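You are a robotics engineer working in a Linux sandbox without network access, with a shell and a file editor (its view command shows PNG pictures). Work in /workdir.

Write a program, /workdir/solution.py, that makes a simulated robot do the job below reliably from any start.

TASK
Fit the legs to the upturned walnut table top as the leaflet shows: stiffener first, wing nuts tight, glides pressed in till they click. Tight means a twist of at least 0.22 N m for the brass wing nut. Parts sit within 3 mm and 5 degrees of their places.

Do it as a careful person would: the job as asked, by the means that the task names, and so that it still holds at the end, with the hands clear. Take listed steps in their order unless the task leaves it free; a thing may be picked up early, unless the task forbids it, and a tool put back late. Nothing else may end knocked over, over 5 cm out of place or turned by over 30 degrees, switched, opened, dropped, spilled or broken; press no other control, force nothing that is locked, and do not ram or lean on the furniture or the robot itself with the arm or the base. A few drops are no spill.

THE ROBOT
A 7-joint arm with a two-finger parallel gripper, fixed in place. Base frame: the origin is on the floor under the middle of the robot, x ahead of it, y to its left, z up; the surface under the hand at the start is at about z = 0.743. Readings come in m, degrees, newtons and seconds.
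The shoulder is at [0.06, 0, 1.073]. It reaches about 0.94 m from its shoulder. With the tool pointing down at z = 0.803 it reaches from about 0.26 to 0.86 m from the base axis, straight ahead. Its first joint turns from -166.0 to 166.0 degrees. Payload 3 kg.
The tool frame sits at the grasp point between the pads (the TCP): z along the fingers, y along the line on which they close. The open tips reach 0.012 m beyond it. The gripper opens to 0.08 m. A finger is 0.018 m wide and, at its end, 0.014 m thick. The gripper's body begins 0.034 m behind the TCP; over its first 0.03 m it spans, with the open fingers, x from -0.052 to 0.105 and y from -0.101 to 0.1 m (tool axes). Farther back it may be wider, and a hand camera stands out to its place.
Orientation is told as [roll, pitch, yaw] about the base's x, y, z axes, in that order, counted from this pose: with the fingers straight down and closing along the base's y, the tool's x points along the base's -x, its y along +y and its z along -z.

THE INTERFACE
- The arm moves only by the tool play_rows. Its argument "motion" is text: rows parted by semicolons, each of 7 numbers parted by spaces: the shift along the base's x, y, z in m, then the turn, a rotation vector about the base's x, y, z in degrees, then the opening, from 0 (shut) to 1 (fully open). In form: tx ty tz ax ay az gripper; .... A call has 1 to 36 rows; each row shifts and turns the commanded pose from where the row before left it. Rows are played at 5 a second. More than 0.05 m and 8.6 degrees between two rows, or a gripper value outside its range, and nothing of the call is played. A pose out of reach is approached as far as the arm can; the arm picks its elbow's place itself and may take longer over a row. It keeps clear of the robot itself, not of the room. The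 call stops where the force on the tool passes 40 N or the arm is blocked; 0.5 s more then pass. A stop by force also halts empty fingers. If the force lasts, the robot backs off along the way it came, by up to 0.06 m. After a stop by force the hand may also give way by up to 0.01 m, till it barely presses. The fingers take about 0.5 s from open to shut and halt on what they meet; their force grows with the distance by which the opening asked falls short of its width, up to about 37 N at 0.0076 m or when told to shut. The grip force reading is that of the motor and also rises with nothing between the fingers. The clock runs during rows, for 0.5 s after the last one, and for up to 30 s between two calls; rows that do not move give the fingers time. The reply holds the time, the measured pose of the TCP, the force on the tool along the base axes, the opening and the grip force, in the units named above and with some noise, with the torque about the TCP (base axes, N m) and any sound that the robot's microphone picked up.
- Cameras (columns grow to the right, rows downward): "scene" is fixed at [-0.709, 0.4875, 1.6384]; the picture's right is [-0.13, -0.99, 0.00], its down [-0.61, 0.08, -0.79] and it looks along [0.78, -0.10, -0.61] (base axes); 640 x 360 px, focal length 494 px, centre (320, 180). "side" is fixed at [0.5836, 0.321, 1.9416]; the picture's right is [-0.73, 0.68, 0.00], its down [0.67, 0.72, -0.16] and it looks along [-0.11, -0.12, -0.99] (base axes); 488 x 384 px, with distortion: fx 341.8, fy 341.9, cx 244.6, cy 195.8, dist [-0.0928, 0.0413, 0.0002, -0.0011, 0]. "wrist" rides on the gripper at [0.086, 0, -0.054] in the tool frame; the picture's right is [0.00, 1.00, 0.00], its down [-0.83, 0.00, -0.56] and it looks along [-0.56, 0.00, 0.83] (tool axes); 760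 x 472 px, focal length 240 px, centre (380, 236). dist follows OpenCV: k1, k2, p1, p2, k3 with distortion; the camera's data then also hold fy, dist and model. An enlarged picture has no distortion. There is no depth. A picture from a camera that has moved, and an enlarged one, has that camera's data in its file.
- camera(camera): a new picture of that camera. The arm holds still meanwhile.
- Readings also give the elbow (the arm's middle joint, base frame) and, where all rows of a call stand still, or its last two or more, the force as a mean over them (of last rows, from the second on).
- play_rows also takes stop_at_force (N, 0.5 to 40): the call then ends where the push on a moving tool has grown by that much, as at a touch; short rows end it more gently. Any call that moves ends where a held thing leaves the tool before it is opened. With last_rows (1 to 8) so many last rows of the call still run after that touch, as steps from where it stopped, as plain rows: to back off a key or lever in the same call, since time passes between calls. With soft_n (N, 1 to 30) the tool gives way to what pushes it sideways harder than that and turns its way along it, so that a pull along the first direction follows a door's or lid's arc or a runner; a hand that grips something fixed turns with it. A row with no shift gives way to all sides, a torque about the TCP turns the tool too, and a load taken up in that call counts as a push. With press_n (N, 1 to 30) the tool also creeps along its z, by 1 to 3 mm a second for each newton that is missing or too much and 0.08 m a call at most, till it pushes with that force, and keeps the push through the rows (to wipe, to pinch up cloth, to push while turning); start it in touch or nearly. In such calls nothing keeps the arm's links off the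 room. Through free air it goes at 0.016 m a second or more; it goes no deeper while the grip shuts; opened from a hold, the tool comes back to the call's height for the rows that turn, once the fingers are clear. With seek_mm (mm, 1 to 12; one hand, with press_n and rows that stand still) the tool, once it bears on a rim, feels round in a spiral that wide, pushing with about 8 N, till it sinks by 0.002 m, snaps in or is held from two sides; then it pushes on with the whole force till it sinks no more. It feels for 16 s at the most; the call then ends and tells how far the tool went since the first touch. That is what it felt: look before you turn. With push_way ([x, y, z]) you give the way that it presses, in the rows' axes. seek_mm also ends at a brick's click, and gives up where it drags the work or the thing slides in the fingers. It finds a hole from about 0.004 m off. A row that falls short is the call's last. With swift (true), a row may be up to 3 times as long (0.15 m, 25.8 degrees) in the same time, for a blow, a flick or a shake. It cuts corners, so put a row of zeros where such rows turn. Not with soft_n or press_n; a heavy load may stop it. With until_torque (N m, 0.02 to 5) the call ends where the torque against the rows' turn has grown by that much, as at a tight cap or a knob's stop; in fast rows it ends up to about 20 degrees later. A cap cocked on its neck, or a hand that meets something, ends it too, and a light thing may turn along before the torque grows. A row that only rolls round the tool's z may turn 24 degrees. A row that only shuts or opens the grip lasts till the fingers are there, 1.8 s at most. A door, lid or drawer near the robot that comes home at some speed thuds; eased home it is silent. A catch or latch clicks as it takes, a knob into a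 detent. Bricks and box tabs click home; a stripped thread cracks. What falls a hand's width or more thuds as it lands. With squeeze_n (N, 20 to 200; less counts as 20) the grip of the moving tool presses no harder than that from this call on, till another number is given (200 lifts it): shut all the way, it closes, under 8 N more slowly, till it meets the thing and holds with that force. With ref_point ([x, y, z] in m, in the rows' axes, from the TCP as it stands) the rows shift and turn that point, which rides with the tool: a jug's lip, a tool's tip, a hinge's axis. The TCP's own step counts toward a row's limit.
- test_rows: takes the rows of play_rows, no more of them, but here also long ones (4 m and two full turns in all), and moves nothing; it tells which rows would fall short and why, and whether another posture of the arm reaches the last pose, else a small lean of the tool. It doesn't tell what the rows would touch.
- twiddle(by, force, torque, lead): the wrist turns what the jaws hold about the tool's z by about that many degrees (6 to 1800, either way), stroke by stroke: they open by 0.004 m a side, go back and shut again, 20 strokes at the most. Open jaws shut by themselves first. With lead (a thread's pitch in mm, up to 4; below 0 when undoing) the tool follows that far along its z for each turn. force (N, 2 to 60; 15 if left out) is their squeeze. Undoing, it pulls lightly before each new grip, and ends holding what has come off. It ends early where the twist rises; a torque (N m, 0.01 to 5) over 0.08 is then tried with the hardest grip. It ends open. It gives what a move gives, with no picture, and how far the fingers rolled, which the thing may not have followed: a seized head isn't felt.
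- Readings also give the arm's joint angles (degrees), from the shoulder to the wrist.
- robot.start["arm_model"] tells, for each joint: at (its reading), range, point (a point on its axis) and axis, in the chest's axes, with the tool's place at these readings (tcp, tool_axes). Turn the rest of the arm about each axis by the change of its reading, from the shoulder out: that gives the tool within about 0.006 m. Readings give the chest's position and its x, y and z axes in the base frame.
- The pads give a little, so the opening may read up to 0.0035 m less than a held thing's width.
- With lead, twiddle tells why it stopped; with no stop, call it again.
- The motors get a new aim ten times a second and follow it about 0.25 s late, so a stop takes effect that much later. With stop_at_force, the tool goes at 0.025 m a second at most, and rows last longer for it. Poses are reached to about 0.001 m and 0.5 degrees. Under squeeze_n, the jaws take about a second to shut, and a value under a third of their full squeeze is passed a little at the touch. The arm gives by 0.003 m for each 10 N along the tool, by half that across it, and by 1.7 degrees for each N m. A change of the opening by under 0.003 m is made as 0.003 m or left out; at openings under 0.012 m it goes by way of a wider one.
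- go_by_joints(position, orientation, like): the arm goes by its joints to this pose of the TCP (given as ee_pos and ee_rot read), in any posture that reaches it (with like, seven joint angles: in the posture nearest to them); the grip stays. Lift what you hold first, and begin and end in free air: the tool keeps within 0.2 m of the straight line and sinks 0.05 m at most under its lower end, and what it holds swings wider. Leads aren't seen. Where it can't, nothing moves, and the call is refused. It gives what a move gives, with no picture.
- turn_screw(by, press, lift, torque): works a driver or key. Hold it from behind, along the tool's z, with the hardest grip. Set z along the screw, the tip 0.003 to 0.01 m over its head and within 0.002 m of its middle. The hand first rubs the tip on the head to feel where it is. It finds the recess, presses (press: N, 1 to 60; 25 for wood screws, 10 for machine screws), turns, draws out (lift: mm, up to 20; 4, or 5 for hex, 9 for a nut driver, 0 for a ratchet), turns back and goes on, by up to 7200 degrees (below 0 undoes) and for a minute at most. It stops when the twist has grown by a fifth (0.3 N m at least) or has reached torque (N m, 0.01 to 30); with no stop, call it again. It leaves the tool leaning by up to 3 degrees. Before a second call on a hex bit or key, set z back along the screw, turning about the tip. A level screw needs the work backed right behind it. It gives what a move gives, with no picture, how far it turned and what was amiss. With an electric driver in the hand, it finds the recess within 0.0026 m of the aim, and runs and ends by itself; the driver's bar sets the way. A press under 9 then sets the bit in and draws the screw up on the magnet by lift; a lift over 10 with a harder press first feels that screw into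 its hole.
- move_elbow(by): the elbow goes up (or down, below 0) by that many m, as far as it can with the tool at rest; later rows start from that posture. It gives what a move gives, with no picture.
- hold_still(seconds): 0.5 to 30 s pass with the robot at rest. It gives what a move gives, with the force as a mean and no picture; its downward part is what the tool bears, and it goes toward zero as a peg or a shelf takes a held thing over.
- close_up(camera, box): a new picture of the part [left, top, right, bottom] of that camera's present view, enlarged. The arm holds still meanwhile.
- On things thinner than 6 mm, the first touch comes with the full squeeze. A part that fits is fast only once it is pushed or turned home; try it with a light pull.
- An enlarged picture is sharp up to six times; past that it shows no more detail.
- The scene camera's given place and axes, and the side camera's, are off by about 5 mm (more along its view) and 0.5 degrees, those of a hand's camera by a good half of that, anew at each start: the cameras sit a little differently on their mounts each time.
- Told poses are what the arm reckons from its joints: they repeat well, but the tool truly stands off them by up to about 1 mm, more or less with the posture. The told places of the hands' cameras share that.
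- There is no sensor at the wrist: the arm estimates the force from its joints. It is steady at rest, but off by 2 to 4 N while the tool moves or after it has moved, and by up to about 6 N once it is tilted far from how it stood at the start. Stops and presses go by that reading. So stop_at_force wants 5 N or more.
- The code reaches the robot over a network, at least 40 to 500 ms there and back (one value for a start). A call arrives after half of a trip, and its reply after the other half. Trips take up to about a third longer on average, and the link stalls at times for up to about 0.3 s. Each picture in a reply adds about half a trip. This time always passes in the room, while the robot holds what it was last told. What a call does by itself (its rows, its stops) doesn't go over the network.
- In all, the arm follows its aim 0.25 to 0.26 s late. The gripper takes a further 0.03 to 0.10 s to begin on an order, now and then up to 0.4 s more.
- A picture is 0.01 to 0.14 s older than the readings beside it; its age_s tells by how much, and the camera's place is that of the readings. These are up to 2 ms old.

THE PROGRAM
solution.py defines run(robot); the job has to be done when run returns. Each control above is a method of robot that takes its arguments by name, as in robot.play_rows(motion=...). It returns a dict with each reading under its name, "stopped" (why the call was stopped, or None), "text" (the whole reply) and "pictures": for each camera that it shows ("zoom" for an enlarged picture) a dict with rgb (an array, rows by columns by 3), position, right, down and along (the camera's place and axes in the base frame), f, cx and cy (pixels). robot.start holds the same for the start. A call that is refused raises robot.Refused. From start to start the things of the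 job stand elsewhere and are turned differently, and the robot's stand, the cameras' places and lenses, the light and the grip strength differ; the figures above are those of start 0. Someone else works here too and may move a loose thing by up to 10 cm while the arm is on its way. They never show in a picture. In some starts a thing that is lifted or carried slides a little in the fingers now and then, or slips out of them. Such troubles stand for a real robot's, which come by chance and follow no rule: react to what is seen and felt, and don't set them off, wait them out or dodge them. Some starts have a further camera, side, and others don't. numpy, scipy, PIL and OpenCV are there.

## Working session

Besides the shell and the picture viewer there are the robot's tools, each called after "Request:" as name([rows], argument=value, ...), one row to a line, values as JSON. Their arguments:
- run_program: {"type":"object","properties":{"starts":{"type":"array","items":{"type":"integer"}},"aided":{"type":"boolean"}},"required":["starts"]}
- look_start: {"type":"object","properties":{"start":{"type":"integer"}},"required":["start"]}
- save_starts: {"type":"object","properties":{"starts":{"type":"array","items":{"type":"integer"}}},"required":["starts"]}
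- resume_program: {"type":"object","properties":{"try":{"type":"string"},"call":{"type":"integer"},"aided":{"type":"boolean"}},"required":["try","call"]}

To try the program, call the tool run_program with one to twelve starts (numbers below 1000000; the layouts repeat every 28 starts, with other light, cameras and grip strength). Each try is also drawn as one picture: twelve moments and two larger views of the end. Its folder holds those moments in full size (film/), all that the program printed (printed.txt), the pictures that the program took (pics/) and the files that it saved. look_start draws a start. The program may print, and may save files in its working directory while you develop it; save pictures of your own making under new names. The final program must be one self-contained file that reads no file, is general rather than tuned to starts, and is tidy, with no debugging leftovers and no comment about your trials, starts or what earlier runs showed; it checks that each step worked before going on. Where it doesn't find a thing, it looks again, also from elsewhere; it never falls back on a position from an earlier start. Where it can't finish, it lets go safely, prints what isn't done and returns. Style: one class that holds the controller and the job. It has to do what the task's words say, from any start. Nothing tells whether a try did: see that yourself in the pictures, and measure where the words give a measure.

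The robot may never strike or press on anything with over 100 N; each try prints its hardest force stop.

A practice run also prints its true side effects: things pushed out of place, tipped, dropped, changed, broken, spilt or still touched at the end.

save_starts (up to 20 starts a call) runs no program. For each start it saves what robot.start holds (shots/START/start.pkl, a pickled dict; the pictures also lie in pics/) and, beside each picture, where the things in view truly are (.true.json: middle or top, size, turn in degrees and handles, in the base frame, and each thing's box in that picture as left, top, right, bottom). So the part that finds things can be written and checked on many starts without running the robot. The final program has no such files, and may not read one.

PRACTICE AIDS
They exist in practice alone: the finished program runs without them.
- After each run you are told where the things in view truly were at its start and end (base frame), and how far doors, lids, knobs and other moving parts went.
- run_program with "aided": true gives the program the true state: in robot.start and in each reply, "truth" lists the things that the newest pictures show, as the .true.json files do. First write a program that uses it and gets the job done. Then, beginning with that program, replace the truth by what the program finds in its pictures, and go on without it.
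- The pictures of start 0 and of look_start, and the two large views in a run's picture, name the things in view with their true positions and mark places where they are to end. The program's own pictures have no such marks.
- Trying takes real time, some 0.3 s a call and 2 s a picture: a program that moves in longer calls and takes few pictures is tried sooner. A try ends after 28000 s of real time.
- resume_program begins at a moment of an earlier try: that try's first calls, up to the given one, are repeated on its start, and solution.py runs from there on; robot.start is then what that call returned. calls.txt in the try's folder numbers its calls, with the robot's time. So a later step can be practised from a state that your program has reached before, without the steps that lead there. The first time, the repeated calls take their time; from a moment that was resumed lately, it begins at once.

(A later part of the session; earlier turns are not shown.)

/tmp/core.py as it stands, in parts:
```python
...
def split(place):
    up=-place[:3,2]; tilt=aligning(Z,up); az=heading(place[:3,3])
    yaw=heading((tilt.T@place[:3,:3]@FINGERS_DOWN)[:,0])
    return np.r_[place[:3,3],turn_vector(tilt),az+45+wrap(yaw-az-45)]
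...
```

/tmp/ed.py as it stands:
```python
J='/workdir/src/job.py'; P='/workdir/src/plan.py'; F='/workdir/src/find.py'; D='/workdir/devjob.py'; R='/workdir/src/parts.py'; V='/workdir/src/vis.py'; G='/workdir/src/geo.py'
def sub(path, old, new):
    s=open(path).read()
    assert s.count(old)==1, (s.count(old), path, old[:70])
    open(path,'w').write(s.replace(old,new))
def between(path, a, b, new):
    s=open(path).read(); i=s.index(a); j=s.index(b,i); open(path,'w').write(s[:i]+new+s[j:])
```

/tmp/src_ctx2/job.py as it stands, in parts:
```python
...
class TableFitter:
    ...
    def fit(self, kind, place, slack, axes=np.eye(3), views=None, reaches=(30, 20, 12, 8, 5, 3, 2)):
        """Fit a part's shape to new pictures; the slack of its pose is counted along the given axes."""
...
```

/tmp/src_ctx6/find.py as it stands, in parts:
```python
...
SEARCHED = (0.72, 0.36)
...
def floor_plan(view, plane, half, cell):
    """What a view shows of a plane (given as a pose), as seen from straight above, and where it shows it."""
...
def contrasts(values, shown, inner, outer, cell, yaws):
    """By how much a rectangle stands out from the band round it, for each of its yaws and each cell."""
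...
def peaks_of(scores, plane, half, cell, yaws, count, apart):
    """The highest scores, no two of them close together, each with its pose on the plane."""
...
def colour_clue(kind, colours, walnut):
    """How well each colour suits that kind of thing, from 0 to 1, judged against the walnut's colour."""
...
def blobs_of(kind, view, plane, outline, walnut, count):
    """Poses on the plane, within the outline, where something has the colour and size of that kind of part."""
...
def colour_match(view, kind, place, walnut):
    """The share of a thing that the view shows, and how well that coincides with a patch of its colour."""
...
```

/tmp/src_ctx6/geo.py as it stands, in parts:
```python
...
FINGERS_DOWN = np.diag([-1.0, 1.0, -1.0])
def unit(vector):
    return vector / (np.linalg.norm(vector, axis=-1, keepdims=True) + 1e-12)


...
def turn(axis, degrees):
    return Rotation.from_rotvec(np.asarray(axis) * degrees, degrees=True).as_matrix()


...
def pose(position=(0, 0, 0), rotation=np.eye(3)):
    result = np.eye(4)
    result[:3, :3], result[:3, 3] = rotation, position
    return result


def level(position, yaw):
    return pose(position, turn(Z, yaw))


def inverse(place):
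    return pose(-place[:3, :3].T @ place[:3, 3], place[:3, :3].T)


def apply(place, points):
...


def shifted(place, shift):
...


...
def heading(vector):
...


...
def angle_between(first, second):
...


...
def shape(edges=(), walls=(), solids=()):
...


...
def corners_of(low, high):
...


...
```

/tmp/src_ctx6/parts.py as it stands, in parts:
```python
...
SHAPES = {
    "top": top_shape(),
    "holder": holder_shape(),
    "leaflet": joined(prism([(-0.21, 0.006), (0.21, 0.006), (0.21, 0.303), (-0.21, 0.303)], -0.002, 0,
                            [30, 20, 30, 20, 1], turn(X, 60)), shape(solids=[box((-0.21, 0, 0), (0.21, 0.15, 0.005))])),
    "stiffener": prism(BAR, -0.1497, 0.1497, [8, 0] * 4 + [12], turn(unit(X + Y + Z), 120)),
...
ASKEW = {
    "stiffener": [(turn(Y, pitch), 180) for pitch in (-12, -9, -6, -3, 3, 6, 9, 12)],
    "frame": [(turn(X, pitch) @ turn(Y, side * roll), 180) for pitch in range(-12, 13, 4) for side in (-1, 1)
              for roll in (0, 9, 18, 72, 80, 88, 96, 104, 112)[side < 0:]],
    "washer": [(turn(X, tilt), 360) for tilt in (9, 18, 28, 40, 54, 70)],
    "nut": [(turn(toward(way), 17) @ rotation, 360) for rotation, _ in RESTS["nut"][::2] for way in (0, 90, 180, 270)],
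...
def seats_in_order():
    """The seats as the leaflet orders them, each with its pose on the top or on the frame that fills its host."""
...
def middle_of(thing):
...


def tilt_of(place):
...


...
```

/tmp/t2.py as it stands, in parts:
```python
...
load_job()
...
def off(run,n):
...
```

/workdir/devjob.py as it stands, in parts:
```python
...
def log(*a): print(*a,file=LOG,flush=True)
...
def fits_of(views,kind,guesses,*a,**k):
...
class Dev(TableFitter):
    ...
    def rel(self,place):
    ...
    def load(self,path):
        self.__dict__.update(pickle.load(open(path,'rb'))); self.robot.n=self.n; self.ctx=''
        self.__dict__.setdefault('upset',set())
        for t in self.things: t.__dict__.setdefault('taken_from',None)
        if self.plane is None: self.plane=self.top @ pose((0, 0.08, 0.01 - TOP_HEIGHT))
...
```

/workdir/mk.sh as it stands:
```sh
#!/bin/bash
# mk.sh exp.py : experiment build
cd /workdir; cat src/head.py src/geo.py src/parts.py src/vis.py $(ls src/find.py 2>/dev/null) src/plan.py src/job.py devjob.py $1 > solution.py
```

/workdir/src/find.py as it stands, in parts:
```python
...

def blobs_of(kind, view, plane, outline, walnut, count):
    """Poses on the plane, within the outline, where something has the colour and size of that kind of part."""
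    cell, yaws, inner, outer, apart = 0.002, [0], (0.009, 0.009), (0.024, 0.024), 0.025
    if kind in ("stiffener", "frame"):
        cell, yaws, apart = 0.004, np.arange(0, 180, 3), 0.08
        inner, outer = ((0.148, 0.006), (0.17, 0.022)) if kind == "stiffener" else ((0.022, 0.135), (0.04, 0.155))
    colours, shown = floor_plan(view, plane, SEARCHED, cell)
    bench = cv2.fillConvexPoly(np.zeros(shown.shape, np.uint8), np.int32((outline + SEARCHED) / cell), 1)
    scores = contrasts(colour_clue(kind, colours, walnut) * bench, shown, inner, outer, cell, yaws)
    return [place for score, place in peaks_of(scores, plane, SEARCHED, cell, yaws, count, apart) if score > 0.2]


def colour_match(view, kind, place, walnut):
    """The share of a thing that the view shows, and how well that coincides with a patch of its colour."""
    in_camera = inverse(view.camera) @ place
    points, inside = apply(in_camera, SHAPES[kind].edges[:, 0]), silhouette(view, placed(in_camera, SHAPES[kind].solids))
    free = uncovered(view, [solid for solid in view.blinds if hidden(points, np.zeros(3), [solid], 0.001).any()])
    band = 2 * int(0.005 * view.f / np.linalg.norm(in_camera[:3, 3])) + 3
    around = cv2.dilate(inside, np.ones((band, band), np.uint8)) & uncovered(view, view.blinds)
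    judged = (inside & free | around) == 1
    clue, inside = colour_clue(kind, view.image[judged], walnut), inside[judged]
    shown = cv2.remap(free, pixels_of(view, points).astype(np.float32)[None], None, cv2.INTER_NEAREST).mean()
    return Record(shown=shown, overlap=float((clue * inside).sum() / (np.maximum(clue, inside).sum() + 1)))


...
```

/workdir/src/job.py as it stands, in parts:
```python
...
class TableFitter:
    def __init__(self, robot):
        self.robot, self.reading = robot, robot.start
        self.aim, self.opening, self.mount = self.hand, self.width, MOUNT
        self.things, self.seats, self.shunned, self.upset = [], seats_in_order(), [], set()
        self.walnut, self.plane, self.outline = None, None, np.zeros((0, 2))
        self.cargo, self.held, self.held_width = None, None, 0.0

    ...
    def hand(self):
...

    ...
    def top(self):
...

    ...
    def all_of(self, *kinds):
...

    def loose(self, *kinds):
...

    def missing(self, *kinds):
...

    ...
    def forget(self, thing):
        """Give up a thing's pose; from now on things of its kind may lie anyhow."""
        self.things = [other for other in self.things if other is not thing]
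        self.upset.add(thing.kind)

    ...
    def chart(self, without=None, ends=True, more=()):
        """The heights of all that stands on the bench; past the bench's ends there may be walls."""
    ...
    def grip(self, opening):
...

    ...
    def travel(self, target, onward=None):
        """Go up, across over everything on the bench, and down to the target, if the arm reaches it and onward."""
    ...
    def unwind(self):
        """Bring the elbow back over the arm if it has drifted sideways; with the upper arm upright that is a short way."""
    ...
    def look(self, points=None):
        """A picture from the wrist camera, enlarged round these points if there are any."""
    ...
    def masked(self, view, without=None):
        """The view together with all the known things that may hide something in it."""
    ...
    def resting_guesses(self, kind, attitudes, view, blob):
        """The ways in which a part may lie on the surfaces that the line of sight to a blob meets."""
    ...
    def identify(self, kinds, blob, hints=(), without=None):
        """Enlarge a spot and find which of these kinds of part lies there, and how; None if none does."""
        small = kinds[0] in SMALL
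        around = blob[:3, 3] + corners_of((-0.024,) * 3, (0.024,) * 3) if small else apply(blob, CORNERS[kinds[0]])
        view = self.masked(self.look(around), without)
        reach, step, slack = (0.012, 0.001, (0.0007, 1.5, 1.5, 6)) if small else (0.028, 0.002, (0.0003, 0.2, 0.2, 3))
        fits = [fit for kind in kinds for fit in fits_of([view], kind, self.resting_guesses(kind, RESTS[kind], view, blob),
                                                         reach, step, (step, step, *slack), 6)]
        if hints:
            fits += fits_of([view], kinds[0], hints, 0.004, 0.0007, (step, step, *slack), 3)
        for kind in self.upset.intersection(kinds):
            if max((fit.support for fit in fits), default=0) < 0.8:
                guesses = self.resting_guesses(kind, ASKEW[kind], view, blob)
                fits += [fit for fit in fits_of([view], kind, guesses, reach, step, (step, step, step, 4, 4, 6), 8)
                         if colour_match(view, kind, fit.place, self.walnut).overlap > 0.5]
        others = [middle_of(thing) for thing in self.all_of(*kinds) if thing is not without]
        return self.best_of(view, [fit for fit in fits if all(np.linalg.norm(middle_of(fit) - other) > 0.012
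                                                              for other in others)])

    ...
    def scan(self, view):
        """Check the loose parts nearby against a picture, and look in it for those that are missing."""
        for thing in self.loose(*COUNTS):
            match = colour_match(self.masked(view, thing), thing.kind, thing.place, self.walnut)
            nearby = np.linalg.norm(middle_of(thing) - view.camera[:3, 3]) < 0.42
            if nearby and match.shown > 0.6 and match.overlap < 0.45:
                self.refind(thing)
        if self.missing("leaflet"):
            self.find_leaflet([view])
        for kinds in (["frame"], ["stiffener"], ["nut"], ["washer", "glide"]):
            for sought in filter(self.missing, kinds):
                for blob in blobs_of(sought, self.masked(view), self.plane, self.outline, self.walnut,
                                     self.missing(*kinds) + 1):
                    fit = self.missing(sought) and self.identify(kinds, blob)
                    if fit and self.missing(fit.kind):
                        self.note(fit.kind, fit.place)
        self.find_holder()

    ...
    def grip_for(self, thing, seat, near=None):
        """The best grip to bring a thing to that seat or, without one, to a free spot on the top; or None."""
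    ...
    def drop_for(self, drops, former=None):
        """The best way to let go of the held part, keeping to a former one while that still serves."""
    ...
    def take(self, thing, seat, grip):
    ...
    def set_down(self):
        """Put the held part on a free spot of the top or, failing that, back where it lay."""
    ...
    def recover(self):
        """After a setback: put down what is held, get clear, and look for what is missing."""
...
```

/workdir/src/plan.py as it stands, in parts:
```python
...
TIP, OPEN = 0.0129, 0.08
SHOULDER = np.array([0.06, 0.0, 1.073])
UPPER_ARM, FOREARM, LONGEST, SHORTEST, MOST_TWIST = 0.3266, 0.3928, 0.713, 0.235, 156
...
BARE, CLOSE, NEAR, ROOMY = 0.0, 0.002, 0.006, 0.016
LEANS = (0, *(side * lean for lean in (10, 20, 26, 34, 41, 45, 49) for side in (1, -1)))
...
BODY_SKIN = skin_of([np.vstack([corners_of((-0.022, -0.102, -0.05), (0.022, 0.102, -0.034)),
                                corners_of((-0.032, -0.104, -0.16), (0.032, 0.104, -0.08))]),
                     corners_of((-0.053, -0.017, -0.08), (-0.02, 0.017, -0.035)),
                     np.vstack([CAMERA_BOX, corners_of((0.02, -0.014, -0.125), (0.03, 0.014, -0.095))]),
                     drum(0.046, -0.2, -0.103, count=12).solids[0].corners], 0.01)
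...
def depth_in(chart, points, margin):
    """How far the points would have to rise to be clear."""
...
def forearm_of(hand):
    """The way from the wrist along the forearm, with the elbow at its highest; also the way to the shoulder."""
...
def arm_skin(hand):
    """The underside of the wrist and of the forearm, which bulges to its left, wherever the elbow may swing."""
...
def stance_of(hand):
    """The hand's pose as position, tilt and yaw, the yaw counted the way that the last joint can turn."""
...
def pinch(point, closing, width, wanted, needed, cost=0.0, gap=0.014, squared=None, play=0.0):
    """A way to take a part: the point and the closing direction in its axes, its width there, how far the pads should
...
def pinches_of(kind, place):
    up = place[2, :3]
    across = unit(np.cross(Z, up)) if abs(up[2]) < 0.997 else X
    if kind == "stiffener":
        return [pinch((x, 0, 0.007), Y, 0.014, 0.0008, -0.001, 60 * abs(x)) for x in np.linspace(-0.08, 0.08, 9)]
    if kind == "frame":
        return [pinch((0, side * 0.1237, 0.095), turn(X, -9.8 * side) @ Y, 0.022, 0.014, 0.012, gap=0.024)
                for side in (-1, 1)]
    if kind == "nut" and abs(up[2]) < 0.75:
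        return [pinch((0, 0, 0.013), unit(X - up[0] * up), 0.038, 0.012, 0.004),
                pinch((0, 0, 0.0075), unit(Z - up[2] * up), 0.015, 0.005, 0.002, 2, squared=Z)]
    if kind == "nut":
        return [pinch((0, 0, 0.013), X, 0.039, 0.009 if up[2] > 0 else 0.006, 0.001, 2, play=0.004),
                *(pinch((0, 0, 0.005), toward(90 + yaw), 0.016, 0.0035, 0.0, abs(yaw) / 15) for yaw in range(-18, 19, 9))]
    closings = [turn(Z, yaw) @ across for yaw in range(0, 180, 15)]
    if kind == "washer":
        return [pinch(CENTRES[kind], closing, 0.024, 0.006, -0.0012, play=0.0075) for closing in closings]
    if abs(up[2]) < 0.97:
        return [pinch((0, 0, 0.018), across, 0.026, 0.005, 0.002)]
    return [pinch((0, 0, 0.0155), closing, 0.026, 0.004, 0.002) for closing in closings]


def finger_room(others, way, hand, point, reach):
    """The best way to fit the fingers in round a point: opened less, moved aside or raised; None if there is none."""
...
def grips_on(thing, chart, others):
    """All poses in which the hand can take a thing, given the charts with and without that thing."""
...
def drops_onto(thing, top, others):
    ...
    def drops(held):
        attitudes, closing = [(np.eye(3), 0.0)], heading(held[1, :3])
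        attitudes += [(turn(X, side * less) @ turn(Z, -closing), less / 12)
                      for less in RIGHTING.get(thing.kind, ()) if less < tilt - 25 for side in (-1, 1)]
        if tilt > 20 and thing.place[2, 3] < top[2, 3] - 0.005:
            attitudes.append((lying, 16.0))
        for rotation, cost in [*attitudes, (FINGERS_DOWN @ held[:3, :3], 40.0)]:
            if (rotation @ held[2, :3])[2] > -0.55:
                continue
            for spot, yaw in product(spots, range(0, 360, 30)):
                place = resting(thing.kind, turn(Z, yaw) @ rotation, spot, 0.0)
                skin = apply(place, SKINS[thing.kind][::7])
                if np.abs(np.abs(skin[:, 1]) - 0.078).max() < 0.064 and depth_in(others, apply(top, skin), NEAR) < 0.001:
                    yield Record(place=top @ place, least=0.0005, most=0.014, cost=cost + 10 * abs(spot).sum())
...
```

View /tmp/a.png

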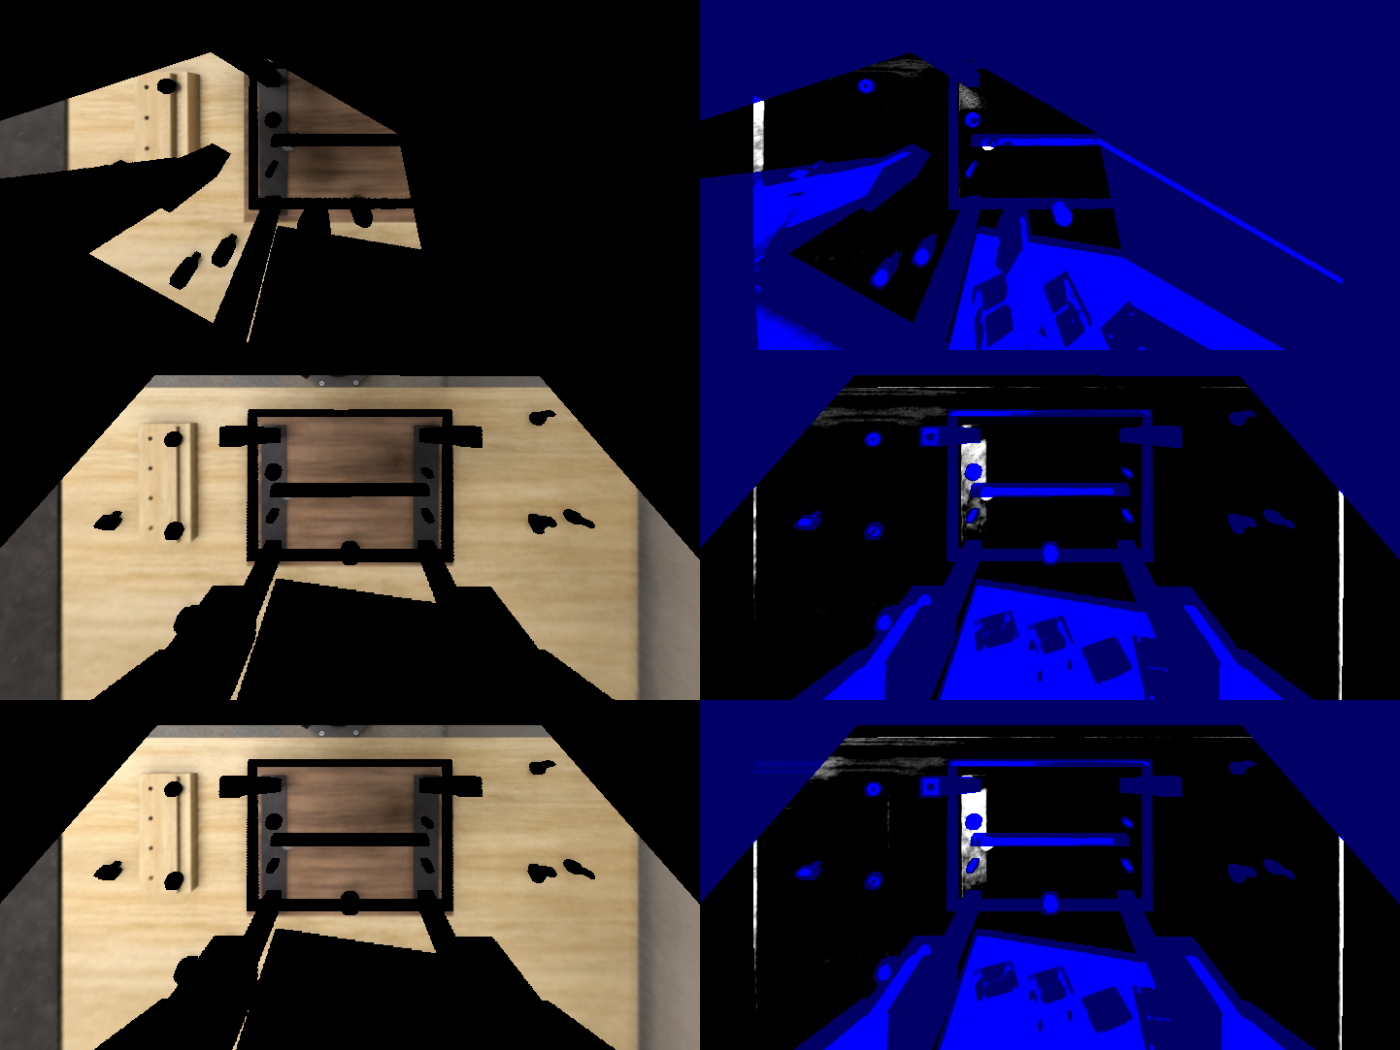

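```bash
cd /workdir; cat > /tmp/p4.py <<'EOF'
exec(open('/tmp/ed.py').read())
between(F,"def blobs_of(","def colour_match(",'''def blobs_of(kind, view, plane, outline, walnut, last_seen):
    """Poses on the plane, within the outline, where something has the colour and size of that kind of part;
    the clearest first, and those near the point where such a part was last seen, if there is one."""
    cell, yaws, inner, outer, apart = 0.002, [0], (0.009, 0.009), (0.024, 0.024), 0.025
    if kind in ("stiffener", "frame"):
        cell, yaws, apart = 0.004, np.arange(0, 180, 3), 0.08
        inner, outer = ((0.148, 0.006), (0.17, 0.022)) if kind == "stiffener" else ((0.022, 0.135), (0.04, 0.155))
    colours, shown = floor_plan(view, plane, SEARCHED, cell)
    bench = cv2.fillConvexPoly(np.zeros(shown.shape, np.uint8), np.int32((outline + SEARCHED) / cell), 1)
    bench = cv2.erode(bench, np.ones((int(0.02 / cell),) * 2, np.uint8))
    scores = contrasts(colour_clue(kind, colours, walnut) * bench, shown, inner, outer, cell, yaws)
    peaks = [(score - (0 if last_seen is None else 2 * np.linalg.norm(place[:2, 3] - last_seen[:2])), place)
             for score, place in peaks_of(scores, plane, SEARCHED, cell, yaws, 12, apart) if score > 0.2]
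    return [place for _, place in sorted(peaks, key=lambda peak: -peak[0])]


def buried(view, thing):
    """Whether much of a thing would lie inside the things that the view knows of."""
    points = apply(inverse(view.camera) @ thing.place, SHAPES[thing.kind].edges[:, 0])
    depths = [(points @ solid.planes[:, :3].T + solid.planes[:, 3]).max(axis=1) for solid in view.blinds]
    return np.mean(np.min(depths, axis=0) < -0.001) > 0.2


''')
between(J,"        if hints:\n            fits += fits_of","        others = [middle_of(thing)",'''        fits = [fit for fit in fits if not buried(view, fit)]
        if hints:
            fits += fits_of([view], kinds[0], hints, 0.004, 0.0007, (step, step, *slack), 3)
        for kind in kinds:
            if kind in self.last_seen and max((fit.support for fit in fits), default=0) < 0.8:
                guesses = self.resting_guesses(kind, ASKEW[kind], view, blob)
                fits += [fit for fit in fits_of([view], kind, guesses, reach, step, (step, step, step, 4, 4, 6), 8)
                         if colour_match(view, kind, fit.place, self.walnut).overlap > 0.5 and not buried(view, fit)]
''')
sub(J,"self.things, self.seats, self.shunned, self.upset = [], seats_in_order(), [], set()","self.things, self.seats, self.shunned, self.last_seen = [], seats_in_order(), [], {}")
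sub(J,"self.upset.add(thing.kind)","self.last_seen[thing.kind] = middle_of(thing)")
sub(J,"""                for blob in blobs_of(sought, self.masked(view), self.plane, self.outline, self.walnut,
                                     self.missing(*kinds) + 1):
""","""                blobs = blobs_of(sought, self.masked(view), self.plane, self.outline, self.walnut,
                                 self.last_seen.get(sought))
                for blob in blobs[:self.missing(*kinds) + 1 + (sought in self.last_seen)]:
""")
sub(D,"self.__dict__.setdefault('upset',set())","self.__dict__.setdefault('last_seen',{})")
EOF
python3 /tmp/p4.py; grep -n "upset" src/*.py devjob.py dev.py; cat > /tmp/t3.py <<'EOF'
exec(open('/tmp/t2.py').read().split("if __name__")[0])
for n in (366,371,377):
    c,v=off('045_start3',n)
    print(n,[(apply(inverse(c.top),p[:3,3])[:2]*1e3).round().tolist() for p in blobs_of('washer',c.masked(v),c.plane,c.outline,c.walnut,apply(c.top,(-0.118,0,0.05)))][:4])
for run,n in (('045_start3',378),('045_start3',717),('044_start3',431),('044_start3',718),('044_start3',765),('044_start3',624),('044_start3',213),('044_start3',514),('044_start3',766)):
    c,v=off(run,n); c.last_seen={'washer':0}; c.look=lambda *a:v
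    ray=v.camera[:3,:3]@np.r_[(np.array(v.rgb.shape[1::-1])/2-v.centre)/v.f,1]; eye=v.camera[:3,3]
    blob=pose(eye+ray*(c.bench+0.01-eye[2])/ray[2])
    wo=min(c.all_of('washer'),key=lambda t:np.linalg.norm(middle_of(t)[:2]-blob[:2,3])) if n==717 else None
    f=c.identify(['washer'],blob,[wo.place] if wo else (),wo)
    print(n,f and ((apply(inverse(c.top),f.place[:3,3])*1e3).round(1),round(tilt_of(f.place)),round(f.support,2)))
EOF
python3 /tmp/t3.py
```

```text
366 [[-128.0, 20.0], [-166.0, -76.0], [-592.0, -54.0], [-598.0, 48.0]]
371 [[-130.0, 20.0], [-140.0, -82.0], [-140.0, -18.0], [-142.0, -44.0]]
377 [[-130.0, 20.0], [-140.0, -18.0], [-140.0, -44.0], [-140.0, -84.0]]
378 None
717 (array([108.8,   9. ,   0.5]), 1, 0.77)
431 None
718 None
765 None
624 (array([-117.5,    0. ,    3.7]), 16, 0.8)
213 (array([-355.1,  -10.3,   -7.5]), 27, 0.9)
514 (array([-330.3,   38.2,    0.2]), 28, 0.74)
766 (array([112.8, -80.2,   2.5]), 10, 0.97)
```

```bash
cd /workdir; cat > /tmp/t3.py <<'EOF'
exec(open('/tmp/t2.py').read().split("if __name__")[0])
_b=buried
def buried(view,thing):
    points = apply(inverse(view.camera) @ thing.place, SHAPES[thing.kind].edges[:, 0])
    depths = [(points @ solid.planes[:, :3].T + solid.planes[:, 3]).max(axis=1) for solid in view.blinds]
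    print('   ',(apply(inverse(c.top),thing.place[:3,3])*1e3).round(1),round(tilt_of(thing.place)),round(thing.support,2),np.mean(np.min(depths, axis=0) < -0.001).round(2))
    return _b(view,thing)
for run,n in (('044_start3',514),):
    c,v=off(run,n); c.last_seen={'washer':0}; c.look=lambda *a:v
    ray=v.camera[:3,:3]@np.r_[(np.array(v.rgb.shape[1::-1])/2-v.centre)/v.f,1]; eye=v.camera[:3,3]
    blob=pose(eye+ray*(c.bench+0.01-eye[2])/ray[2])
    f=c.identify(['washer'],blob,(),None)
    print(n,f and ((apply(inverse(c.top),f.place[:3,3])*1e3).round(1),round(tilt_of(f.place)),round(f.support,2)))
EOF
python3 /tmp/t3.py
```

```text
    [-332.6   38.9   -4.9] 0 0.5 0.0
    [-332.7   38.9   -5.1] 0 0.48 0.0
    [-335.2   39.5  -13. ] 0 0.56 0.11
    [-330.3   38.1    0.1] 28 0.61 0.0
    [-330.4   38.1   -0. ] 28 0.61 0.0
    [-330.5   38.1   -0.2] 28 0.68 0.0
    [-330.5   38.2   -0.3] 28 0.68 0.0
    [-330.3   38.2    0.2] 28 0.74 0.0
    [-330.4   38.2   -0. ] 28 0.72 0.0
    [-331.2   38.1   -1.3] 18 0.59 0.0
    [-331.3   38.1   -1.5] 18 0.64 0.0
514 (array([-330.3,   38.2,    0.2]), 28, 0.74)
```

```bash
cd /workdir; sed -i 's/(step, step, step, 4, 4, 6), 8)/(0.003, 0.003, 0.003, 5, 5, 6), 8)/' src/job.py; python3 /tmp/t3.py | tail -9;  cat > /tmp/t3b.py <<'EOF'
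exec(open('/tmp/t2.py').read().split("if __name__")[0])
for run,n in (('045_start3',378),('045_start3',717),('044_start3',431),('044_start3',718),('044_start3',765),('044_start3',624),('044_start3',213),('044_start3',514),('044_start3',766),('044_start3',523),('044_start3',526),('044_start3',630)):
    c,v=off(run,n); c.last_seen={'washer':0}; c.look=lambda *a:v
    ray=v.camera[:3,:3]@np.r_[(np.array(v.rgb.shape[1::-1])/2-v.centre)/v.f,1]; eye=v.camera[:3,3]
    h=c.bench+0.01 if n not in (717,523,526,630) else c.top[2,3]
    blob=pose(eye+ray*(h-eye[2])/ray[2])
    wo=min(c.all_of('washer'),key=lambda t:np.linalg.norm(middle_of(t)[:2]-blob[:2,3])) if n in(717,523,526,630) else None
    f=c.identify(['washer'],blob,[wo.place] if wo else (),wo)
    print(n,f and ((apply(inverse(c.top),f.place[:3,3])*1e3).round(1),round(tilt_of(f.place)),round(f.support,2)))
EOF
python3 /tmp/t3b.py
```

```text
    [-331.1   38.3   -1.3] 26 0.71 0.0
    [-331.1   38.3   -1.3] 26 0.71 0.0
    [-330.6   38.2   -0.5] 28 0.67 0.0
    [-330.6   38.2   -0.6] 28 0.67 0.0
    [-330.5   38.2   -0.5] 27 0.68 0.0
    [-330.5   38.2   -0.5] 27 0.69 0.0
    [-333.7   39.1   -5.6] 20 0.88 0.0
    [-334.1   39.2   -6.2] 21 0.91 0.0
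514 (array([-334.1,   39.2,   -6.2]), 21, 0.91)
378 None
717 (array([108.8,   9. ,   0.5]), 1, 0.77)
431 None
718 None
765 None
624 (array([-115.5,   -2.9,    9.2]), 23, 0.8)
213 (array([-355.2,  -10.3,   -7.7]), 27, 0.89)
514 (array([-334.1,   39.2,   -6.2]), 21, 0.91)
766 (array([112.9, -80.7,   3.4]), 11, 0.97)
523 (array([-334.5,   39.4,   -6.6]), 37, 0.86)
526 (array([-334.8,   39.2,   -6.8]), 29, 0.96)
630 (array([-117.1,    0. ,    3.8]), 16, 0.92)
```

```bash
cd /workdir; sed -i 's/(0.003, 0.003, 0.003, 5, 5, 6), 8)/(0.002, 0.002, 0.002, 5, 5, 6), 8)/' src/job.py; cat > /tmp/e10.py <<'EOF'
def spots(c):
    H=c.all_of('holder')[0].place; T=c.top
    return [('ridge',H,(0.018,0.0,0.03)),('rim',T,(0.222,-0.05,0.0)),('plate',T,(-0.118,0.0,0.012)),('holder edge',H,(-0.058,0.06,0.03)),
            ('top edge',T,(0.200,0.06,0.01)),('stud',T,(-0.137,-0.030,0.03)),('plate2',T,(0.125,-0.08,0.012)),('mid plate',T,(0.145,0.0,0.012))]
def drop_at(c,thing,F,p,high=0.07):
    g=c.grip_for(thing,None); c.take(thing,None,g)
    R=F[:3,:3].T@thing.place[:3,:3]
    D=[Record(place=F@pose(np.array(p)+high*Z,turn(Z,y)@R),least=0.0,most=0.1,cost=0) for y in range(0,360,30)]
    d=c.drop_for(lambda held:D); c.travel(shifted(d.place,d.height*Z)@inverse(c.held))
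    c.forget(c.cargo); c.cargo=None; c.grip(OPEN)
def run(robot):
    c=Dev(robot); c.load('/workdir/runs/026_start3/st/c0295.pkl'); c.limit=99
    KIND='nut'; thing=c.loose(KIND)[0]; seat=next(s for s in c.seats if s.kind==KIND); bad=[]
    for name,F,p in spots(c):
        try:
            c.unwind(); log('CASE',name); drop_at(c,thing,F,p)
        except Setback as e: log('SB0',e)
        others=[t for t in c.loose(KIND) if t is not thing]; ok=False; trouble=True
        for k in range(8):
            try:
                if trouble: c.recover()
                trouble=False
                new=[t for t in c.loose(KIND) if min([np.linalg.norm(middle_of(t)-middle_of(o)) for o in others]+[1])>0.01]
                if not new: log('NOTFOUND'); break
                thing=new[0]; c.unwind()
                if c.grip_for(thing,seat) and np.all(np.abs(apply(inverse(c.top),middle_of(thing))[:2])<(0.08,0.12)): log('RESULT',c.rel(thing.place)); ok=True; break
                g=c.grip_for(thing,None)
                if not g: log('NOGRIP',c.rel(thing.place)); c.look(middle_of(thing)+corners_of((-0.03,)*3,(0.03,)*3)); break
                log('PLAN',c.rel(thing.place),'lean %.0f'%angle_between(g.hand[:3,2],-Z),'cost %.1f'%g.cost,g.pinch.width)
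                c.take(thing,None,g); c.set_down()
            except Setback as e: log('SB',e); trouble=True
        if not ok:
            rest=[t for t in others if t.taken_from is None and tilt_of(t.place)<5 and abs(t.place[2,3]-c.bench)<0.003]
            if not rest: break
            thing=rest[0]
EOF
./mk.sh /tmp/e10.py
```

```text
(no output)
```

Request:
resume_program(try="026_start3", call=295)

```text
start 3: the program ran to its end; ended at 2033 s after 713 calls; force stops 0; side effects: tb nut1 on the floor; picture: runs/046_start3/film.png
truly, at the start (base frame, m): steel stiffener middle [0.636, 0.063, 0.747], turned 47.0 degrees; steel leg frame middle [0.204, 0.487, 0.8], turned -46.0 degrees; steel leg frame middle [0.592, 0.127, 0.8], turned -43.0 degrees; wide washer middle [0.088, 0.477, 0.767], turned -45.0 degrees; wide washer middle [0.131, 0.52, 0.767], turned -45.0 degrees; wide washer middle [0.173, 0.562, 0.767], turned -45.0 degrees; wide washer middle [0.216, 0.604, 0.767], turned -45.0 degrees; brass wing nut middle [0.733, 0.081, 0.75], turned -71.0 degrees; white glide middle [0.386, 0.643, 0.75], turned -109.0 degrees; brass wing nut middle [0.579, -0.072, 0.75], turned 100.0 degrees; white glide middle [0.179, 0.262, 0.75], turned -158.0 degrees; brass wing nut middle [0.779, 0.022, 0.75], turned 157.0 degrees; white glide middle [0.101, 0.695, 0.75], turned 118.0 degrees; brass wing nut middle [0.806, 0.273, 0.75], turned -134.0 degrees; white glide middle [0.359, 0.728, 0.75], turned 171.0 degrees; fittings holder middle [0.132, 0.561, 0.753], turned -45.0 degrees
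truly, at the end (base frame, m): steel stiffener middle [0.403, 0.304, 0.764], turned 135.0 degrees; steel leg frame middle [0.301, 0.408, 0.831], turned -44.0 degrees; steel leg frame middle [0.505, 0.2, 0.831], turned -45.0 degrees; wide washer middle [0.477, 0.173, 0.776], turned -30.0 degrees; wide washer middle [0.273, 0.378, 0.776], turned -15.0 degrees; wide washer middle [0.329, 0.435, 0.776], turned -16.0 degrees; wide washer middle [0.534, 0.229, 0.776], turned -46.0 degrees; brass wing nut middle [0.434, 0.158, 0.785], turned -131.0 degrees; white glide middle [0.386, 0.643, 0.75], turned -109.0 degrees; brass wing nut middle [0.417, 0.424, 0.008], turned 94.0 degrees; white glide middle [0.478, 0.378, 0.781], turned -113.0 degrees; brass wing nut middle [0.329, 0.23, 0.781], turned -166.0 degrees; white glide middle [0.079, 0.692, 0.749], turned -21.0 degrees; brass wing nut middle [0.806, 0.273, 0.75], turned -134.0 degrees; white glide middle [0.359, 0.728, 0.75], turned 171.0 degrees; walnut table top middle [0.403, 0.304, 0.766], turned -45.0 degrees
```

```bash
cd /workdir; grep -n "CASE\|PLAN\|RESULT\|SB\|NOGRIP\|NOTFOUND\|Trace\|Error\|passed" runs/046*/log.txt | sed 's/  */ /g; s/pos \[.*\] F/F/' | cut -c1-110 | head -90
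```

```text
3:CASE ridge
12:PLAN [-357.6 -10.1 -10.7] yaw 1 tilt 18.0 lean 10 cost 4.3 0.016
19:RESULT [ 1. -104.8 0.8] yaw 29 tilt 0.3
20:CASE rim
30:PLAN [221.9 -49.7 -31. ] yaw 90 tilt 0.5 lean 0 cost 4.4 0.039
38:RESULT [-65.1 104.3 0.6] yaw 89 tilt 0.5
39:CASE plate
48:PLAN [-99.9 -0.5 12.1] yaw 92 tilt 119.6 lean 26 cost 14.1 0.038
55:RESULT [ 61. 112.4 0.4] yaw -149 tilt 0.7
56:CASE holder edge
68:PLAN [-475.6 70.5 -22.8] yaw 14 tilt 90.1 lean 0 cost 20.0 0.015
75:PLAN [-60.2 112.5 8.4] yaw -32 tilt 91.0 lean 26 cost 46.0 0.015
84:RESULT [ 8.3 -107.6 7.7] yaw -80 tilt 89.8
85:CASE top edge
95:PLAN [301.1 58.4 -23. ] yaw -115 tilt 90.2 lean 26 cost 10.8 0.038
100:SB the fingers haven't got hold of the part
107:PLAN [351.2 39.1 -30.9] yaw 92 tilt 1.0 lean 1 cost 2.0 0.016
115:RESULT [ -0.2 -104.8 0.1] yaw 150 tilt 0.6
116:CASE stud
126:PLAN [-131.2 -15. 16.5] yaw 134 tilt 128.2 lean 10 cost 47.8 0.015
131:SB the fingers haven't got hold of the part
135:PLAN [-131.3 -14.8 16.8] yaw 133 tilt 128.1 lean 10 cost 51.7 0.015
140:SB the fingers haven't got hold of the part
146:PLAN [-128.3 0.3 17.2] yaw 128 tilt 129.2 lean 10 cost 47.0 0.015
151:SB the fingers haven't got hold of the part
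157:PLAN [-117.1 -1.2 11.7] yaw 138 tilt 111.7 lean 10 cost 45.3 0.015
162:SB the fingers haven't got hold of the part
166:PLAN [-117.6 -1.1 11.9] yaw 138 tilt 111.7 lean 10 cost 49.3 0.015
171:SB the fingers haven't got hold of the part
175:PLAN [-116. 2.1 8. ] yaw 142 tilt 90.0 lean 10 cost 51.8 0.015
183:PLAN [ -7.5 -107.1 8.4] yaw 101 tilt 90.5 lean 26 cost 9.6 0.038
190:SB the fingers haven't got hold of the part
213:NOTFOUND
215:CASE plate2
249:NOGRIP [124.8 -81.5 4.5] yaw 94 tilt 0.6
250:CASE mid plate
281:PLAN [145.1 -0.4 4.6] yaw 112 tilt 0.5 lean 10 cost 2.3 0.016
293:RESULT [ 0.6 -104.3 0.1] yaw 59 tilt 0.3
```

```bash
cd /workdir; sed -n '95,100p;126,192p' runs/046*/log.txt | grep -v "check_top\|>> \|SETBACK" | sed 's/ | 2nd.*//; s/  */ /g' | cut -c1-130;  sed -n '215,282p' runs/046*/log.txt | grep -v "check_top\|SETBACK" | sed 's/ | 2nd.*//; s/  */ /g' | cut -c1-100 | awk 'NR<12 || (NR>24 && NR<42)'
```

```text
PLAN [301.1 58.4 -23. ] yaw -115 tilt 90.2 lean 26 cost 10.8 0.038
553 refind nut OK [300. 58.4 -22.8] yaw -116 tilt 89.7 sup 0.88 shown 1.00 ovl 0.97
560 shut pos [651.5 147.4 755.7] F [-1.1 -0.02 1.87] Tz 0.11 w 0.0 
SB the fingers haven't got hold of the part
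PLAN [-131.2 -15. 16.5] yaw 134 tilt 128.2 lean 10 cost 47.8 0.015
623 refind nut OK [-131.3 -14.8 16.8] yaw 133 tilt 128.1 sup 0.89 shown 1.00 ovl 0.98
631 shut pos [305.5 387.7 793.9] F [-2.79 -2.95 6.31] Tz -0.22 w 0.0099 
SB the fingers haven't got hold of the part
PLAN [-131.3 -14.8 16.8] yaw 133 tilt 128.1 lean 10 cost 51.7 0.015
644 refind nut OK [-129.9 -10.5 15.5] yaw 134 tilt 110.6 sup 0.92 shown 1.00 ovl 0.96
651 shut pos [310.9 389.1 793.5] F [-1.72 -1.75 4.39] Tz -0.06 w 0.0095 
SB the fingers haven't got hold of the part
656 refind glide OK [-252.2 229.3 -30.6] yaw 45 tilt 0.7 sup 0.80 shown 0.77 ovl 0.42
657 refind nut OK [-128.3 0.3 17.2] yaw 128 tilt 129.2 sup 0.92 shown 1.00 ovl 0.97
PLAN [-128.3 0.3 17.2] yaw 128 tilt 129.2 lean 10 cost 47.0 0.015
666 refind nut OK [-128.4 0.2 17.2] yaw 127 tilt 129.0 sup 0.90 shown 1.00 ovl 0.96
674 shut pos [318.7 394.4 793.9] F [-2.86 -1.58 5.76] Tz -0.21 w 0.0095 
SB the fingers haven't got hold of the part
679 refind glide OK [-252.3 229.3 -30.9] yaw 45 tilt 0.5 sup 0.77 shown 1.00 ovl 0.47
680 refind nut OK [-117.1 -1.2 11.7] yaw 138 tilt 111.7 sup 0.89 shown 1.00 ovl 0.96
PLAN [-117.1 -1.2 11.7] yaw 138 tilt 111.7 lean 10 cost 45.3 0.015
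689 refind nut OK [-117.6 -1.1 11.9] yaw 138 tilt 111.7 sup 0.93 shown 1.00 ovl 0.96
696 shut pos [327.1 386.8 791.7] F [-1.69 -2.78 4.21] Tz -0.09 w 0.0095 
SB the fingers haven't got hold of the part
PLAN [-117.6 -1.1 11.9] yaw 138 tilt 111.7 lean 10 cost 49.3 0.015
709 refind nut OK [-116. 2.1 8. ] yaw 142 tilt 90.0 sup 0.83 shown 1.00 ovl 0.94
716 shut pos [330.6 389. 790.4] F [-1.35 -1.78 3.12] Tz 0.14 w 0.0095 
SB the fingers haven't got hold of the part
PLAN [-116. 2.1 8. ] yaw 142 tilt 90.0 lean 10 cost 51.8 0.015
727 refind nut OK [-116.2 6.6 7.9] yaw 141 tilt 90.4 sup 0.80 shown 1.00 ovl 0.85
730 refind nut OK [-116.4 6.6 8. ] yaw 141 tilt 90.4 sup 0.89 shown 1.00 ovl 0.94
737 shut pos [332.9 391.1 790. ] F [-1.76 -1.44 2.09] Tz -0.01 w 0.0136 
741 check_cargo nut NO slip [-0.38 0.17 -0.39 -0.44 -2. -0.3 ] sup 0.30 shown 0.89 ovl 0.71
746 refind nut OK [ -7.5 -107.1 8.4] yaw 101 tilt 90.5 sup 0.90 shown 1.00 ovl 0.96
PLAN [ -7.5 -107.1 8.4] yaw 101 tilt 90.5 lean 26 cost 9.6 0.038
752 refind nut OK [ -7. -107.3 8.3] yaw 102 tilt 89.7 sup 0.92 shown 1.00 ovl 0.97
759 pos [334.4 225.7 785.7] F [-0.87 -1.99 1.94] Tz -0.19 w 0.0 thud, thud
759 shut pos [334.4 225.7 785.7] F [-0.87 -1.99 1.94] Tz -0.19 w 0.0 thud, thud
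760 pos [334.6 225.9 785.8] F [-0.87 -2.35 1.55] Tz -0.21 w 0.052 thud
SB the fingers haven't got hold of the part
764 refind nut NO [ -8.9 -119.5 8. ] yaw 68 tilt 90.0 sup 0.05 shown 1.00 ovl 0.00
CASE plate2
818 >> take nut t=957
822 scan nut NO [236.2 -56.2 7.9] yaw -160 tilt 90.3 sup 0.22 shown 1.00 ovl 0.28
823 scan nut NO [240. 93.8 12. ] yaw -145 tilt 121.1 sup 0.25 shown 1.00 ovl 0.23
824 scan nut NO [241.8 -74.6 11.9] yaw -40 tilt 121.3 sup 0.20 shown 1.00 ovl 0.19
827 refind nut OK [389.7 76.2 -31. ] yaw 154 tilt 0.3 sup 0.95 shown 1.00 ovl 0.95
834 shut pos [732.6 82.2 753.9] F [-1.08 -2.87 1.78] Tz 0.07 w 0.015 
837 forget nut [124.7 -80.5 82.4] yaw 94 tilt 0.5
838 >> recover t=1006
842 scan nut OK [124.9 -79.2 0.5] yaw 93 tilt 0.3 sup 0.85 shown 1.00 ovl 0.84
843 scan no fits
881 scan nut NO [-312.3 -40.4 -19. ] yaw -60 tilt 121.4 sup 0.38 shown 1.00 ovl 0.33
885 scan nut NO [-306.1 -17.8 -22.9] yaw -2 tilt 90.0 sup 0.28 shown 1.00 ovl 0.27
886 scan nut NO [-310.4 -84.8 -23. ] yaw 166 tilt 89.7 sup 0.28 shown 1.00 ovl 0.31
887 scan nut NO [-315.9 -59.6 -22.8] yaw 141 tilt 89.6 sup 0.28 shown 1.00 ovl 0.31
891 refind nut OK [124.8 -81.5 4.5] yaw 94 tilt 0.6 sup 0.86 shown 0.98 ovl 0.36
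895 scan nut NO [-294.4 -17.8 -0.8] yaw -125 tilt 121.2 sup 0.34 shown 1.00 ovl 0.34
896 scan nut NO [-295.4 -60.5 -1.1] yaw -125 tilt 121.2 sup 0.29 shown 1.00 ovl 0.28
897 scan no fits
900 unwind [ 146.9 15.6 -107.8 128.2 17.5 58.2 -146.2] [ 34.6 2.1 7. 115.6 -0.2 62.4 -0.3]
NOGRIP [124.8 -81.5 4.5] yaw 94 tilt 0.6
CASE mid plate
901 >> take nut t=1205
907 refind nut OK [466.1 66.7 -30.7] yaw -158 tilt 0.4 sup 0.93 shown 1.00 ovl 0.95
914 shut pos [779.8 22. 753.8] F [-1.06 -1.02 1.67] Tz 0.08 w 0.015 
917 forget nut [144.8 0.2 81.8] yaw -68 tilt 0.4
918 >> recover t=1225
922 scan nut OK [145.1 -0.4 4.6] yaw 112 tilt 0.5 sup 0.91 shown 1.00 ovl 0.82
```

```bash
cd /workdir; cat > /tmp/p5.py <<'EOF'
exec(open('/tmp/ed.py').read())
sub(P,"""        return [pinch((0, 0, 0.013), unit(X - up[0] * up), 0.038, 0.012, 0.004),
                pinch((0, 0, 0.0075), unit(Z - up[2] * up), 0.015, 0.005, 0.002, 2, squared=Z)]
""","""        return [pinch((0, 0, 0.006), unit(Z - up[2] * up), 0.013, 0.005, 0.001, 2, gap=0.018, squared=Z),
                *[pinch((0, 0, 0.013), X, 0.038, 0.012, 0.004)] * bool(abs(up[0]) < 0.14)]
""")
sub(P,"""        if tilt > 20 and thing.place""","""        if thing.kind == "nut" and abs(held[1, 2]) > 0.9:
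            attitudes = [(turn(X, side * more), (130 - more) / 3) for more in (110, 116) for side in (-1, 1)]
        if tilt > 20 and thing.place""")
EOF
python3 /tmp/p5.py; cat > /tmp/t4.py <<'EOF'
exec(open('/tmp/t2.py').read().split("if __name__")[0].replace('192','295'))
c,v=off('046_start3',891); c.aim=v.hand; c.shunned=[]
t=min(c.all_of('nut'),key=lambda t:np.linalg.norm(apply(inverse(c.top),t.place[:3,3])[:2]-(0.125,-0.08)))
t.place=c.top@level((0.1248,-0.0815,0.0045),94)
ch,o=c.chart(),c.chart(t)
G=grips_on(t,ch,o); print(len(G))
for way in pinches_of('nut',t.place)[:2]+pinches_of('nut',t.place)[3:4]:
    point, closing = apply(t.place, way.point), t.place[:3, :3] @ way.closing
    for side in (-90,90):
      out=[]
      for lean in sorted(LEANS):
        rotation = turn(Z, heading(closing) + side) @ turn(Y, lean) @ FINGERS_DOWN
        tips = (corners_of((-0.009, 0, TIP - 0.0038), (0.009, 0, TIP - 0.0038)) @ rotation[2]).min()
        reach = way.wanted + 0.003 * abs(np.sin(np.radians(lean)))
        hand = pose(point - rotation @ (0, 0, 0.0038) - Z * (reach + tips), rotation)
        g=finger_room(o,way,hand,point,reach); h=g.hand if g else hand
        forearm, back = forearm_of(h); flex = angle_between(back, -h[:3, 2]) - angle_between(back, forearm)
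        tw=abs(stance_of(h)[6] - heading(h[:3, 3] - SHOULDER) - 45)
        out.append('%d:%s%s%s%s%s'%(lean,'' if g else 'F','B%.0f'%(1e3*depth_in(ch,apply(h,BODY_SKIN),NEAR)) if depth_in(ch,apply(h,BODY_SKIN),NEAR)>-0.003 else '','A' if depth_in(ch,arm_skin(h),NEAR)>-0.003 else '','x'*int(flex<-22),'t'*int(tw>MOST_TWIST)))
      print(way.width,side,' '.join(out))
EOF
python3 /tmp/t4.py
```

```text
0
0.039 -90 -49:FB22 -45:FB15 -41:FB8 -34:F -26:FB55 -20:FB61 -10:B62 0:FB65 10:FB67 20:FB71 26:FB74 34:FB79 41:FB76 45:FB79 49:FB81
0.039 90 -49:FB81 -45:FB78 -41:FB76 -34:FB78 -26:FB74 -20:FB71 -10:FB67 0:FB65 10:B62 20:FB60 26:FB47 34:F 41:F 45:F 49:F
0.016 -90 -49:FB91x -45:FB88x -41:FB85x -34:FB81x -26:FB76x -20:FB74 -10:FB70 0:B57 10:B16 20:FB15 26:B12 34:B9 41:FB7 45:FB4 49:FB5A
0.016 90 -49:FB42A -45:FB34 -41:FB26 -34:FB11 -26:FB45 -20:FB49 -10:B54 0:B63 10:FB70 20:FB74 26:FB78x 34:FB82x 41:FB87x 45:FB90x 49:FB94x
0.016 -90 -49:FB91x -45:FB88x -41:FB85x -34:FB81x -26:FB76x -20:FB67 -10:B61 0:B37 10:B31 20:B22 26:B18 34:B10 41:B5 45:B3 49:B1A
0.016 90 -49:B28At -45:B21t -41:B14t -34:B2t -26:B45t -20:B49t -10:B59t 0:B66t 10:B75t 20:FB85t 26:FB86xt 34:FB94xt 41:FB100xt 45:FB104xt 49:FB118xt
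```

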